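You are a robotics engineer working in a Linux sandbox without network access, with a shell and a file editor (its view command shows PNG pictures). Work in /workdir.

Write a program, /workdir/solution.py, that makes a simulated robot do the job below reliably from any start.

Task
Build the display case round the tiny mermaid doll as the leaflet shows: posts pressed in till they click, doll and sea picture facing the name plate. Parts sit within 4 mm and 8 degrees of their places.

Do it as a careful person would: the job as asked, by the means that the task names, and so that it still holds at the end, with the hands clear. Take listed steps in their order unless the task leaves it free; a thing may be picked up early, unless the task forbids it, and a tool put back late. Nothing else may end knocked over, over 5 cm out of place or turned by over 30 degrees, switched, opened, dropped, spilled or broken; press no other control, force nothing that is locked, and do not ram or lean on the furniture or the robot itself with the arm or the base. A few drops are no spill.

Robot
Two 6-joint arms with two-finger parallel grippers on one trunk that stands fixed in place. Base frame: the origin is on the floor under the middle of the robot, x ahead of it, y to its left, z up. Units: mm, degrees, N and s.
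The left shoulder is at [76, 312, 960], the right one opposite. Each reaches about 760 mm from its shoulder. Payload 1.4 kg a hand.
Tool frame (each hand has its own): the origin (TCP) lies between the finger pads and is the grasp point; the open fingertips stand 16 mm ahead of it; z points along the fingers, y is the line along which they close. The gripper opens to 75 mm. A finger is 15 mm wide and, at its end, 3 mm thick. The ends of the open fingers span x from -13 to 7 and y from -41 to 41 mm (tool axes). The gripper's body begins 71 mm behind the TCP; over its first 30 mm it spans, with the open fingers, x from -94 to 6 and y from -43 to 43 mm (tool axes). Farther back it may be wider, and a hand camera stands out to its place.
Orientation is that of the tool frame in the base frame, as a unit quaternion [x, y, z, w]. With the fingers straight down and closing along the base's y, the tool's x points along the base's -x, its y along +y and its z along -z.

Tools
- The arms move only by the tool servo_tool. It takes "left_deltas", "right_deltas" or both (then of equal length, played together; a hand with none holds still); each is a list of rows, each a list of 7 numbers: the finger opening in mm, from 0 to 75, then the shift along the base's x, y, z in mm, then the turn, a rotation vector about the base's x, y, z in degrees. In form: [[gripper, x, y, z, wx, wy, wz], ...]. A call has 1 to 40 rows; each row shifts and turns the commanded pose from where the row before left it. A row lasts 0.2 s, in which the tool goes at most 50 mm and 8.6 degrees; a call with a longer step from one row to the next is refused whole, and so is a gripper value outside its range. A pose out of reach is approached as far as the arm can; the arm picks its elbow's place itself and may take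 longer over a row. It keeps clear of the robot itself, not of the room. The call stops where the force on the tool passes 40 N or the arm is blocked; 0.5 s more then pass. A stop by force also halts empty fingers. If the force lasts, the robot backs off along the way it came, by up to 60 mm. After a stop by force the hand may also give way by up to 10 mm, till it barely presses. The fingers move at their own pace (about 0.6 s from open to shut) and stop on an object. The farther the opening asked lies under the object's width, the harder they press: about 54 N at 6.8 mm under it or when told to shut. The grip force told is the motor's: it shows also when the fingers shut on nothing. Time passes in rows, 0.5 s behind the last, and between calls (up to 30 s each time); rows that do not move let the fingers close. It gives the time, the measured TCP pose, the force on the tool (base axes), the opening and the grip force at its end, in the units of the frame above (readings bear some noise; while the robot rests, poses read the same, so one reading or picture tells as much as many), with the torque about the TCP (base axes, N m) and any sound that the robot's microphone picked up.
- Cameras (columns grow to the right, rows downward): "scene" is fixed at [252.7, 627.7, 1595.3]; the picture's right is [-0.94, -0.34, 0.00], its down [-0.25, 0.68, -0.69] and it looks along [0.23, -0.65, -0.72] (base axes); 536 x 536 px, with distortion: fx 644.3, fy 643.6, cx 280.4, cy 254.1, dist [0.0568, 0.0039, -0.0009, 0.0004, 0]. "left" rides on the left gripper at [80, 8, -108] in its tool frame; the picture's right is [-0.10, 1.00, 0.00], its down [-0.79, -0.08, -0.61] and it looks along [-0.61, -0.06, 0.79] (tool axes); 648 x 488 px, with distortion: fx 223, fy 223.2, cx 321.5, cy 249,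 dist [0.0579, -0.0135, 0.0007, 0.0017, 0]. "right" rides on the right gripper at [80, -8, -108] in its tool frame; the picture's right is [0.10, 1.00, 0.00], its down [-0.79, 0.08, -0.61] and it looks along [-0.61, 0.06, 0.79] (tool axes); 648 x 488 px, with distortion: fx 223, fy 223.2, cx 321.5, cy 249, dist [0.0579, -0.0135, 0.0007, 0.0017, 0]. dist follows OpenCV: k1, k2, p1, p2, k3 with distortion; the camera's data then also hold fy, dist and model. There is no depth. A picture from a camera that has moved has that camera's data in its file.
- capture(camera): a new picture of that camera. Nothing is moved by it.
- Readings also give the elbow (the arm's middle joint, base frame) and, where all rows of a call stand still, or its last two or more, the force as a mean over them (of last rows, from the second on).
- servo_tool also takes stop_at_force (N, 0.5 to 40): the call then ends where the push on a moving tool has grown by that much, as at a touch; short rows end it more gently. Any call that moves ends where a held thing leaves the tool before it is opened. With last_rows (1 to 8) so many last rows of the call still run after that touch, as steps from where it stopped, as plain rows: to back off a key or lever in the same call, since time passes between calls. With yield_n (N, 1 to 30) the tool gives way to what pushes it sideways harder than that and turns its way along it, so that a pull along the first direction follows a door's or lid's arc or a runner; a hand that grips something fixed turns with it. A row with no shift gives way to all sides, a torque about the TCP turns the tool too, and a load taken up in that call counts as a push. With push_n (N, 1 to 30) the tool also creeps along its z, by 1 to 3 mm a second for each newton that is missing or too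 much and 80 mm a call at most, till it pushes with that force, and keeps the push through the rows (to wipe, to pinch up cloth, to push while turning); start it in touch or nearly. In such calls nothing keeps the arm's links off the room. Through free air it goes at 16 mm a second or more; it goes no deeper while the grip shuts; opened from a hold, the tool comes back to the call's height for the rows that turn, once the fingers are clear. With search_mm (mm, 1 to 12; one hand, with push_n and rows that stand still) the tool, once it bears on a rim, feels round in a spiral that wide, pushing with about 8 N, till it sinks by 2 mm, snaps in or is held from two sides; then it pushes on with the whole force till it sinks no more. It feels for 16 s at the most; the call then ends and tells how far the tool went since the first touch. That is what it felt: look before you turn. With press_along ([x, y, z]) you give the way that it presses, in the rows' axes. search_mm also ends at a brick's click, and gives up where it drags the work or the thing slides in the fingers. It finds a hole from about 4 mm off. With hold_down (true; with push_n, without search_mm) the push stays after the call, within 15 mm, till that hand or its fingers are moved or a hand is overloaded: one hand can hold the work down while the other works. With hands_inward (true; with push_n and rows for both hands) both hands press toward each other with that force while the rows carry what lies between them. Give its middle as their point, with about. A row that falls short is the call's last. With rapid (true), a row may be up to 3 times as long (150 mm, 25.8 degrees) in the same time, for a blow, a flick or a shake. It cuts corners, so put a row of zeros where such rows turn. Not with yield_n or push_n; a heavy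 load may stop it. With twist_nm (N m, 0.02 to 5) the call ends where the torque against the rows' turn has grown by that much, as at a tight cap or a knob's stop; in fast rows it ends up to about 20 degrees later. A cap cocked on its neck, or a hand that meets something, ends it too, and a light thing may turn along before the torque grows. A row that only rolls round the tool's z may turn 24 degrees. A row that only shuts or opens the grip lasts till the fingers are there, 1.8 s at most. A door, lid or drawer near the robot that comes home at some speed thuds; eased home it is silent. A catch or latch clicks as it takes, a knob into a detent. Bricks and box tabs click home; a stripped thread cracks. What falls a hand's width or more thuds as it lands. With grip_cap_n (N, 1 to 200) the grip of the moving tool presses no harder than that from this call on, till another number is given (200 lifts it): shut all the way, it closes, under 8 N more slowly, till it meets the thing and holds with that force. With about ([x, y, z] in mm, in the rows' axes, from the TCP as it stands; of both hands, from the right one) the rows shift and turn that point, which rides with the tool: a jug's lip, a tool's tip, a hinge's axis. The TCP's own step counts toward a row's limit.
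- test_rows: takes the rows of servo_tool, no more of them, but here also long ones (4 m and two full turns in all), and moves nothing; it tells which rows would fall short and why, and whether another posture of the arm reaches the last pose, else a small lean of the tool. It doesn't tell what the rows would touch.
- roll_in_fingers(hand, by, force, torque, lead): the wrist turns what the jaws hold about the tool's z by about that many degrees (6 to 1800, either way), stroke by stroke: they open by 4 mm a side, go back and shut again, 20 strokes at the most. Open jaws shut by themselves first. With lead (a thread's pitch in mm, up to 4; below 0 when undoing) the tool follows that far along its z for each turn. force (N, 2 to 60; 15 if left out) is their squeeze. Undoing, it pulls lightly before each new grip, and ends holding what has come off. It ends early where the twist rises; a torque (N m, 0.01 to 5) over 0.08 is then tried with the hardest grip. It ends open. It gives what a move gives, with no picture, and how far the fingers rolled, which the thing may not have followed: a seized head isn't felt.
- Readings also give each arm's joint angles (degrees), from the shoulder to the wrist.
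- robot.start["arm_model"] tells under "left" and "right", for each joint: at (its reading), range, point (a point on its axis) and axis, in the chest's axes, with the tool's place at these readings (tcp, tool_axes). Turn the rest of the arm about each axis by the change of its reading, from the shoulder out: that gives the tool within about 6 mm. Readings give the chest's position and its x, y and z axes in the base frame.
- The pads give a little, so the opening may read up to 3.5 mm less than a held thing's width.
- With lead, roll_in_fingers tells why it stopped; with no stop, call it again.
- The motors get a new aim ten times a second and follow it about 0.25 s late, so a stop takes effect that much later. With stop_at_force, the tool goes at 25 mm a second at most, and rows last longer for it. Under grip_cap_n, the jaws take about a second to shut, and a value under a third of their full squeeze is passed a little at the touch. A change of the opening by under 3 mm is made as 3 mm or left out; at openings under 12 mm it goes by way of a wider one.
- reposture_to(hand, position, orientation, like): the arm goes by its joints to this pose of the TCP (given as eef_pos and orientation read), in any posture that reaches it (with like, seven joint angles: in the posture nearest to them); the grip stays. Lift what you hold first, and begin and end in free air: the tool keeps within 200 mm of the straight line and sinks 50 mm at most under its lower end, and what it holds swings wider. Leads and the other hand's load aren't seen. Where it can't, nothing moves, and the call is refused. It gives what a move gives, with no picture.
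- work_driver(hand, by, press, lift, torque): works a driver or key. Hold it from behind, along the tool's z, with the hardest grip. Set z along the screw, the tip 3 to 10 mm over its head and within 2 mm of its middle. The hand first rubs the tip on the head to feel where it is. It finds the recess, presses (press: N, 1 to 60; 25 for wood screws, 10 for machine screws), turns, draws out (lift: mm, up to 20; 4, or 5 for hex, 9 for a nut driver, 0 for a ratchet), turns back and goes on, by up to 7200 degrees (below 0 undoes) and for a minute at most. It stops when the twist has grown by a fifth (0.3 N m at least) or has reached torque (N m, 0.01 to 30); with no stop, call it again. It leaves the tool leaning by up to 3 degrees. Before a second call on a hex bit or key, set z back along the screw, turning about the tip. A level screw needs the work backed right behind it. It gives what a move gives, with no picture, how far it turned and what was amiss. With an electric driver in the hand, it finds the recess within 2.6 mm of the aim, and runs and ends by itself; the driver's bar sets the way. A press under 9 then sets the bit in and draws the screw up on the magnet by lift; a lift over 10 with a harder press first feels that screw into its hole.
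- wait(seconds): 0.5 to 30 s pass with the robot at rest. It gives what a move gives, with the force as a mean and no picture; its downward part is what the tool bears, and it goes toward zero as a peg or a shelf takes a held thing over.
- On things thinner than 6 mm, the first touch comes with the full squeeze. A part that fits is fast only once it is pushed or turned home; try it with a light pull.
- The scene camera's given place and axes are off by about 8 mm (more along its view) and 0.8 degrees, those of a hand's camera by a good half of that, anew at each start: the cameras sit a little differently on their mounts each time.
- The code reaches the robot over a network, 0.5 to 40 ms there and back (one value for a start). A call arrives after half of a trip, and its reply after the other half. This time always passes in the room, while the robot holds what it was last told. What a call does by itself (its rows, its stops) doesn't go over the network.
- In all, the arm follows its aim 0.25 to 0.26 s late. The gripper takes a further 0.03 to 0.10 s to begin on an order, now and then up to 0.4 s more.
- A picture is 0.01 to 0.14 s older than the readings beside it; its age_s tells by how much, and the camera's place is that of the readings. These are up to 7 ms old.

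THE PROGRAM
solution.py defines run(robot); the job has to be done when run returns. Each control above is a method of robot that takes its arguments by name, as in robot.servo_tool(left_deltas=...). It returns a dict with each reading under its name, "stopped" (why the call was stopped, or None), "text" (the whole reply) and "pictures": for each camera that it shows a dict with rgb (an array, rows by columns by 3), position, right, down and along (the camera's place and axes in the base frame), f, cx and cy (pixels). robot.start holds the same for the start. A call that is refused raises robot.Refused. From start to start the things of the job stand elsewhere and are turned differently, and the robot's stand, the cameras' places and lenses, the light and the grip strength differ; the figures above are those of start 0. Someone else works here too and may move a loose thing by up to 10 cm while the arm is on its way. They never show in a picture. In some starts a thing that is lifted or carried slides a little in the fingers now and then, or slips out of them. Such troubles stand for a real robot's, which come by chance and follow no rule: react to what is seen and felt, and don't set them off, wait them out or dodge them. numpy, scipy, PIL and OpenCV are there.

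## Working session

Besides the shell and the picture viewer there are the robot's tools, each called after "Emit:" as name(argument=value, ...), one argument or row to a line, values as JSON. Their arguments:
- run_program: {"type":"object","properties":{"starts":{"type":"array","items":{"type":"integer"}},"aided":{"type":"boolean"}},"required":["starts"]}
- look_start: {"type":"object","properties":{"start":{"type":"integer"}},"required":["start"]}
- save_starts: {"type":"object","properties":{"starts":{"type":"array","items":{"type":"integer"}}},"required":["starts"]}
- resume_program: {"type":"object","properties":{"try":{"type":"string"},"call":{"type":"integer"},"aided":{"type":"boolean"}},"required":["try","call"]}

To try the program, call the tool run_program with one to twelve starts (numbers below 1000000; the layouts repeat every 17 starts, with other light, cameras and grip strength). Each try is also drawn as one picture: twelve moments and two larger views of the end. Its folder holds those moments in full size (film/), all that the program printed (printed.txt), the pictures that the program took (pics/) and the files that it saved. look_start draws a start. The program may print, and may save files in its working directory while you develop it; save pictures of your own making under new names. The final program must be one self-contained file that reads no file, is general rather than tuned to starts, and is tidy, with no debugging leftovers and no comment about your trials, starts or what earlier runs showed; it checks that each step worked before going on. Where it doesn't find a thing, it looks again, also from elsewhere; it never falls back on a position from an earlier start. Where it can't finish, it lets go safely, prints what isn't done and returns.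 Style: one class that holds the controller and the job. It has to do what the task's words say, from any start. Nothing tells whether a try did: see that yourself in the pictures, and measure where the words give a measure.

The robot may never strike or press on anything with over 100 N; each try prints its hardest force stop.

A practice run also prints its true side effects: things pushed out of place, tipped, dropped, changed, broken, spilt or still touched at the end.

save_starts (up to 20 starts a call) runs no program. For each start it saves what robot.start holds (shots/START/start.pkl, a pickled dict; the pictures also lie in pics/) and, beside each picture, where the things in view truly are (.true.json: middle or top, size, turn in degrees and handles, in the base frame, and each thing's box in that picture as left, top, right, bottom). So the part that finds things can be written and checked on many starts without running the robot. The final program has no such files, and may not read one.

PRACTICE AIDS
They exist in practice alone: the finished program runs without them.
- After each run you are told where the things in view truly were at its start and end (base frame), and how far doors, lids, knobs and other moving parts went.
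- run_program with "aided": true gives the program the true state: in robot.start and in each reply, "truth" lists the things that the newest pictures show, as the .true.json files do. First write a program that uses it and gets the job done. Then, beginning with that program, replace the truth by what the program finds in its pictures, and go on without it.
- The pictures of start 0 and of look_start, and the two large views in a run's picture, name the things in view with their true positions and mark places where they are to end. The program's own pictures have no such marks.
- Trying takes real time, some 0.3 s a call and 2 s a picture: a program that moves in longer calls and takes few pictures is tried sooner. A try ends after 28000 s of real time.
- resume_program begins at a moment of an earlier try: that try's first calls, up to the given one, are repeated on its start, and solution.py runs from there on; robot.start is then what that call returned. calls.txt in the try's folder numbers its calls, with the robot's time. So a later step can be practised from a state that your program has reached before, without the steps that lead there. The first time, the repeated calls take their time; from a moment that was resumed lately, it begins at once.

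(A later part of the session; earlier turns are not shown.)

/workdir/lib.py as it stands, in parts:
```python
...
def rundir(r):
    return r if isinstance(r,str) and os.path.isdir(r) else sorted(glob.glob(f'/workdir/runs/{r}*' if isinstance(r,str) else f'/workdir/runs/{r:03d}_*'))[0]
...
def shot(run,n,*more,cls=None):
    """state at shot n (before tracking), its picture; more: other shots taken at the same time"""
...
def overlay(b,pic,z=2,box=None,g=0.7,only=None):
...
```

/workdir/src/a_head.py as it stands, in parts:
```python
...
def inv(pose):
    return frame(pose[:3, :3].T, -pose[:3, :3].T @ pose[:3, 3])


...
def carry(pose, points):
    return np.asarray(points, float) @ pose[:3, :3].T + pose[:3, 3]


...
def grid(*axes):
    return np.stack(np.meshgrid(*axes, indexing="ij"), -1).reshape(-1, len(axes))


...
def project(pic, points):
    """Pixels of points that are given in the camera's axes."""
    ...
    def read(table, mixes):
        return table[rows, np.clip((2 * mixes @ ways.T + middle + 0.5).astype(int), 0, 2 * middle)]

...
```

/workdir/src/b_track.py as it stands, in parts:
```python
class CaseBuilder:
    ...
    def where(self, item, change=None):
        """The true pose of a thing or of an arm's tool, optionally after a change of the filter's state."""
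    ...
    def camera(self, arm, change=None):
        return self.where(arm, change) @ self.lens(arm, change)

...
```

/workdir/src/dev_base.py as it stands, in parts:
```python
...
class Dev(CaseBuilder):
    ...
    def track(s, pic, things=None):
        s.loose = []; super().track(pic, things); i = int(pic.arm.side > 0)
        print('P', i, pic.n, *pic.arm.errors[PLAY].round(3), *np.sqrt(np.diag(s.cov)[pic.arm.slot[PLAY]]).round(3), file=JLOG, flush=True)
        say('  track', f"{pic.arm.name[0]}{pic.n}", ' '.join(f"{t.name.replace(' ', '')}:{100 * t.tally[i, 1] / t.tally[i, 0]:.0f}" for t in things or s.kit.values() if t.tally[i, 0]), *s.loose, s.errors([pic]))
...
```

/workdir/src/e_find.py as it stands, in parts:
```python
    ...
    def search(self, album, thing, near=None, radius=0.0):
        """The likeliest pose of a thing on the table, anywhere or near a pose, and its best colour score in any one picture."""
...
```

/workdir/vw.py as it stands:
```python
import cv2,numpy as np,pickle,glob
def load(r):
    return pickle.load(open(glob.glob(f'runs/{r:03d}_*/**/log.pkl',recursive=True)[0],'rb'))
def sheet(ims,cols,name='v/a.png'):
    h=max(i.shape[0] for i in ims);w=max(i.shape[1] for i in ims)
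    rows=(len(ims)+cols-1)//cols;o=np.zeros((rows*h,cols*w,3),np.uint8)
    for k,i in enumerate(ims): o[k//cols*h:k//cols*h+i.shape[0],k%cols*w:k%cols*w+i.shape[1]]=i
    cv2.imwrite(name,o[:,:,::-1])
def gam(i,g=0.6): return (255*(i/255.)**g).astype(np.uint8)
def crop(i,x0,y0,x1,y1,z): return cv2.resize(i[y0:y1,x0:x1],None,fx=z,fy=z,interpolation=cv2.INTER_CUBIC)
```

```bash
cd /workdir && awk '/^===== left pane/{f=1} f' runs/027_start40/log.txt | grep -v '^   #\|^route\|^viewp' | sed 's/ lid:[0-9]*//; s/ post[0-9]:[0-9]*//g; s/ doll:[0-9]*//; s/ block:[0-9]*//; s/ cpu[0-9]*//' | cut -c1-170 | sed -n 1,26p;  grep "^search" runs/027_start40/log.txt | sed -n 19,24p | cut -c1-150
```

```text
===== left pane 502.9
choose((pane 1,pane 2),plinth,[-50.   0.  22.]y90) -> [pane 1 left az-0 ln30 x0 z98 rooms [22. 42.] clear 16 worth -3.3] 
arrange_rack((pane 1,pane 2),[-50.   0.  22.]y90) -> True 
choose((pane 1,pane 2),plinth,[-50.   0.  22.]y90) -> [pane 1 left az-0 ln30 x0 z98 rooms [22. 42.] clear 16 worth -3.3] 
  track l152 plinth:60 rack:55 pane0:4 pane1:3 pane2:32  OFF rack[-15.  -1.   0.]y1t0 pane 0[-14.  -2.   0.]y0t5 pane 1[-14.   0.   0.]y1t0
  track r153 plinth:73 rack:59 pane0:9 pane1:25 pane2:37  OFF rack[-15.  -1.   0.]y1t0 pane 0[-14.  -2.   0.]y0t5 pane 1[-14.   0.   0.]y1t0
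search((pic152,pic153),rack,[423.3 312.1 730. ]y-86,125) -> ([419.7 344.3 730. ]y-4,0.55) 
  track l152 rack:63 pane0:2 pane1:5 pane2:1 LOOSE:rack[-11  -3   0   0   0   8]  OFF rack[-30.  29.   0.]y-90t0 pane 0[ -4. -32.   0.]y-90t0 pane 1[-7. 10.  0.]y-90t0 pa
  track r153 rack:82 pane0:32 pane1:34 pane2:24 LOOSE:rack[-6 -3  0  0  0  1]  OFF rack[-36.  26.   0.]y-89t0 pane 0[ -9. -35.   0.]y-89t0 pane 1[-12.   7.   0.]y-89t0 pa
try_out(rack,[419.7 344.3 730. ]y-4,(pic152,pic153),0.60) -> False 
  track r154 plinth:71 backdrop:35 
search((pic152,pic153,pic154),rack) -> ([392.7 333.1 730. ]y-96,0.49) 
close_look(rack) -> left 
  track l155 
search((pic152,pic153,pic154,pic155),rack,[392.7 333.1 730. ]y-96,35) -> ([389.  315.5 730. ]y-92,0.58) 
  track l155 rack:38 pane0:2 pane1:16 pane2:23  OFF rack[-49.   3.  -0.]y-5t0 pane 0[-48.   9.   0.]y-6t5 pane 1[-6.  7.  0.]y-5t5 pane 2[ 7.  4. -1.]y-5t0
try_out(rack,[389.  315.5 730. ]y-92,(pic155)) -> False 
  track l156 plinth:57 LOOSE:plinth[-1 -4  0  0  0  1] 
search((pic152,pic153,pic154,pic155,pic156),rack) -> ([436.2 324.4 730. ]y-83,0.62) 
close_look(rack) -> left 
  track l157 plinth:53 LOOSE:all  OFF lid[-3. -6.  1.]y-1t0
search((pic152,pic153,pic154,pic155,pic156,pic157),rack,[436.2 324.4 730. ]y-83,35) -> ([440.6 312.9 730. ]y93,0.71) 
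  track l157 rack:76 pane0:1 pane1:66 pane2:11 LOOSE:pane 1[0 0 0 2 0 0]  OFF lid[-3. -6.  1.]y-1t0 pane 0[43.  0.  0.]y-1t0 pane 2[-9. -1. -1.]y-1t0
try_out(rack,[440.6 312.9 730. ]y93,(pic157)) -> False 
  track r158 plinth:74 backdrop:55 
search((pic152,pic153,pic154,pic155,pic156,pic157,pic158),rack) -> ([436.2 314.8 730. ]y-85,0.67) 
search((pic53,pic54),rack,[496.7 307.3 730. ]y-85,125) -> ([498.4 303.7 730. ]y-87,0.60) cpu2 
search((pic72,pic73),rack,[436.8 315.3 730. ]y-86,125) -> ([435.7 314.3 730. ]y-85,0.66) cpu2 
search((pic137,pic138),rack,[423.2 311.7 730. ]y-86,125) -> ([385.3 302.  730. ]y-96,0.50) cpu1 
search((pic152,pic153),rack,[423.3 312.1 730. ]y-86,125) -> ([419.7 344.3 730. ]y-4,0.55) cpu1 
search((pic152,pic153,pic154),rack) -> ([392.7 333.1 730. ]y-96,0.49) cpu2 
search((pic152,pic153,pic154,pic155),rack,[392.7 333.1 730. ]y-96,35) -> ([389.  315.5 730. ]y-92,0.58) cpu3 
```

```bash
cd /workdir && grep '^  track' runs/027_start40/log.txt | awk 'NR>72' | grep "rack" | sed 's/ lid:[0-9]*//; s/ post[0-9]:[0-9]*//g; s/ doll:[0-9]*//; s/ block:[0-9]*//; s/ cpu[0-9]*//; s/ backdrop:[0-9]*//' | grep -n "LOOSE:rack\|LOOSE:all\|OFF rack" | cut -c1-150 | head -14; cat ov.py
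```

```text
5:  track r78 plinth:84 rack:79 pane0:73 pane1:34 pane2:62 LOOSE:all 
11:  track r84 plinth:81 rack:81 pane0:70 pane1:57 pane2:49 LOOSE:all 
23:  track r96 plinth:80 rack:80 pane0:67 pane1:50 pane2:58 LOOSE:all 
30:  track l103 plinth:82 pane0:16 pane1:53 LOOSE:all 
56:  track l129 plinth:84 rack:71 pane0:21 pane1:0 pane2:78 LOOSE:rack[  0 -14   0   0   0   0]  OFF rack[-14.  -1.   0.]y1t0 pane 0[-14.  -1.   0.]y0
57:  track r130 plinth:82 rack:62 pane0:12 pane1:7 pane2:9  OFF rack[-14.  -1.   0.]y1t0 pane 0[-14.  -1.   0.]y0t5 pane 1[-13.   0.   0.]y0t0 pane 2[
58:  track l131 plinth:78 rack:57 pane0:8 pane1:0 pane2:0  OFF rack[-14.  -1.   0.]y1t0 pane 0[-14.  -1.   0.]y0t5 pane 1[-13.   0.   0.]y0t0 pane 2[-
59:  track r132 plinth:82 rack:61 pane0:12 pane1:18 pane2:9  OFF rack[-14.  -1.   0.]y1t0 pane 0[-14.  -1.   0.]y0t5 pane 1[-13.   0.   0.]y0t0 pane 2
60:  track l133 plinth:79 rack:59 pane0:4 pane1:0 pane2:0  OFF rack[-14.  -1.   0.]y1t0 pane 0[-14.  -1.   0.]y0t5 pane 1[-13.   0.   0.]y0t0 pane 2[-
61:  track r134 plinth:78 rack:62 pane0:14 pane1:9 pane2:10  OFF rack[-14.  -1.   0.]y1t0 pane 0[-14.  -1.   0.]y0t5 pane 1[-13.   0.   0.]y0t0 pane 2
62:  track l135 plinth:85 rack:76 pane0:12 pane1:0 pane2:58 LOOSE:pane 2[ 0 -1  0 -9  0  0]  OFF rack[-14.  -1.   0.]y0t0 pane 0[-14.  -1.   0.]y0t5 p
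63:  track r136 plinth:78 rack:57 pane0:12 pane1:13 pane2:17  OFF rack[-14.  -1.   0.]y1t0 pane 0[-14.  -1.   0.]y0t5 pane 1[-13.   0.   0.]y0t0
64:  track l137 plinth:81  OFF rack[-14.  -1.   0.]y0t0
65:  track r138 plinth:70 rack:58 pane0:3 pane1:28 pane2:49  OFF rack[-14.  -1.   0.]y1t0 pane 0[-14.  -1.   0.]y0t5 pane 1[-13.   0.   0.]y0t0
# ov.py RUN n [m] : track and overlay
from lib import *
r=sys.argv[1]; ns=[int(a) for a in sys.argv[2:]]
b,*pics=shot(r,*ns[::-1])
if not os.environ.get('NT'): [b.track(p) for p in pics]
print({t.name:' '.join(f'{m:.0f}/{n:.0f}' for n,m in t.tally) for t in b.kit.values() if t.tally.any()})
z=int(os.environ.get('Z',2)); box=eval(os.environ.get('BOX','None'))
sheet([overlay(b,p,z,box) for p in pics[::-1]],1 if not box else 2)
```

```bash
cd /workdir && NT=1 Z=1 python3 - <<'EOF'
from lib import *
b,p=shot('027_start40',129); b2,q=shot('027_start40',152); b3,r=shot('027_start40',153); b4,s=shot('027_start40',157)
sheet([overlay(b,p,1),overlay(b2,q,1),overlay(b3,r,1),gam(s.rgb,.7)],2)
EOF
```

```text
(no output)
```

View /workdir/v/a.png

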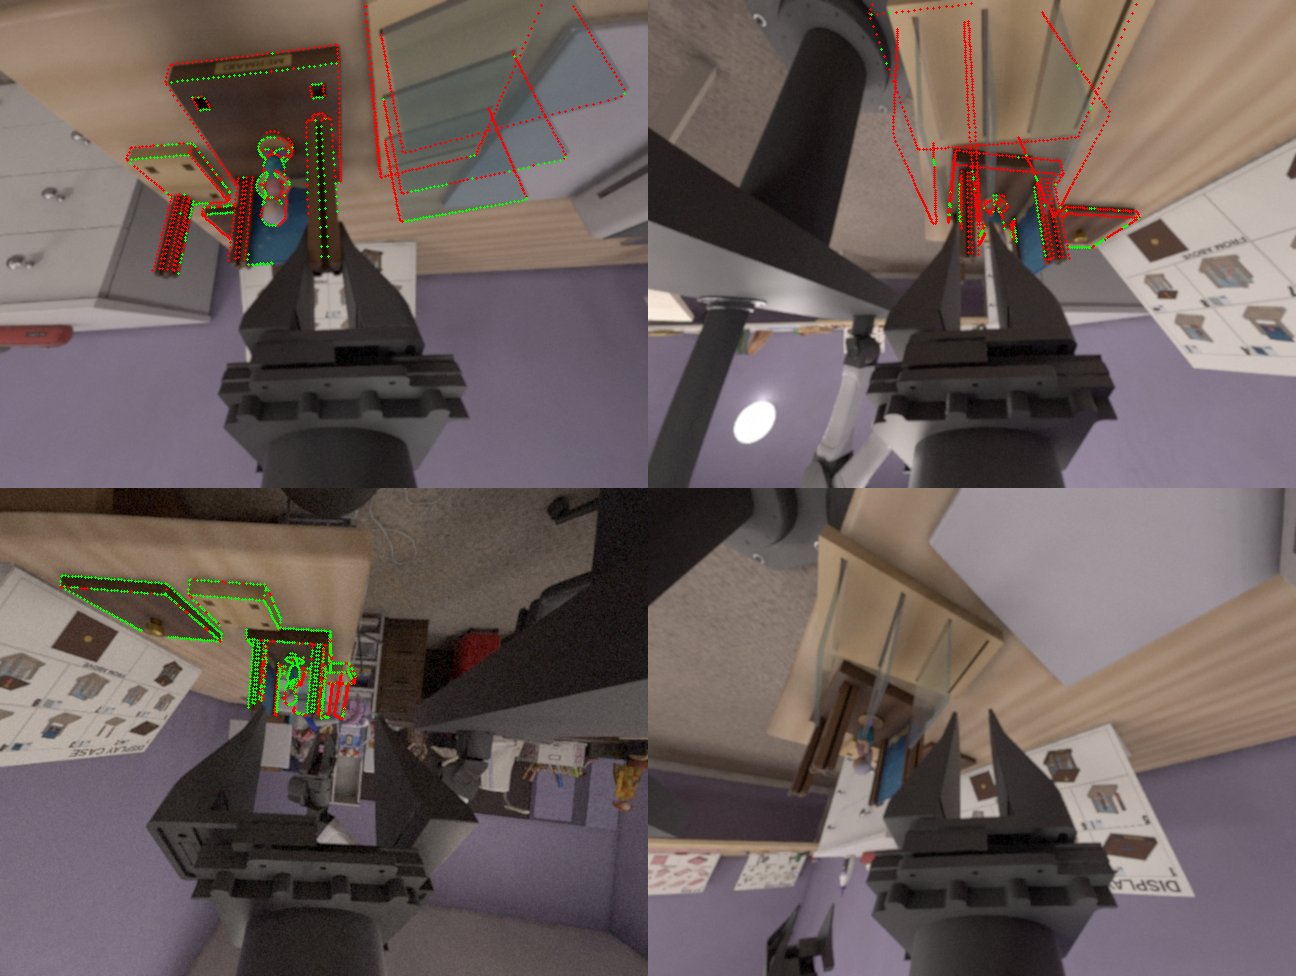

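```bash
cd /workdir && cat > t40.py <<'EOF'
from lib import *
import re
def ortho(b,pic,thing,z,hx,hy,s=5):
    g=grid(np.arange(-hy,hy,1/s),np.arange(-hx,hx,1/s)); P=np.c_[g[:,1],g[:,0],np.full(len(g),z)]
    px=project(pic,carry(inv(b.camera(pic.arm))@b.where(thing),P)).reshape(int(2*hy*s),int(2*hx*s),2).astype(np.float32)
    return cv2.remap(pic.rgb,px[...,0],px[...,1],cv2.INTER_CUBIC)
ims=[]
for run in ('025_start36','025_start26','025_start24','025_start33'):
    L=open(rundir(run)+'/log.txt').read().split('===== right pane')[1].split('\n')
    n=[int(re.search(r'track [lr](\d+)',l)[1]) for l in L if re.search('track l.*rack:(8|9)',l)][0]
    b,p=shot(run,n); b.track(p); im=ortho(b,p,b.kit['rack'],19.8,60,90,3)
    for y in (-67.5,-22.5,22.5,67.5):
        for x in (-47,47):
            for d in (-2,2): cv2.circle(im,(int((x+60)*3),int((y+d+90)*3)),1,(255,0,0),-1)
    ims.append(im)
sheet(ims,4)
EOF
python3 t40.py
```

```text
(no output)
```

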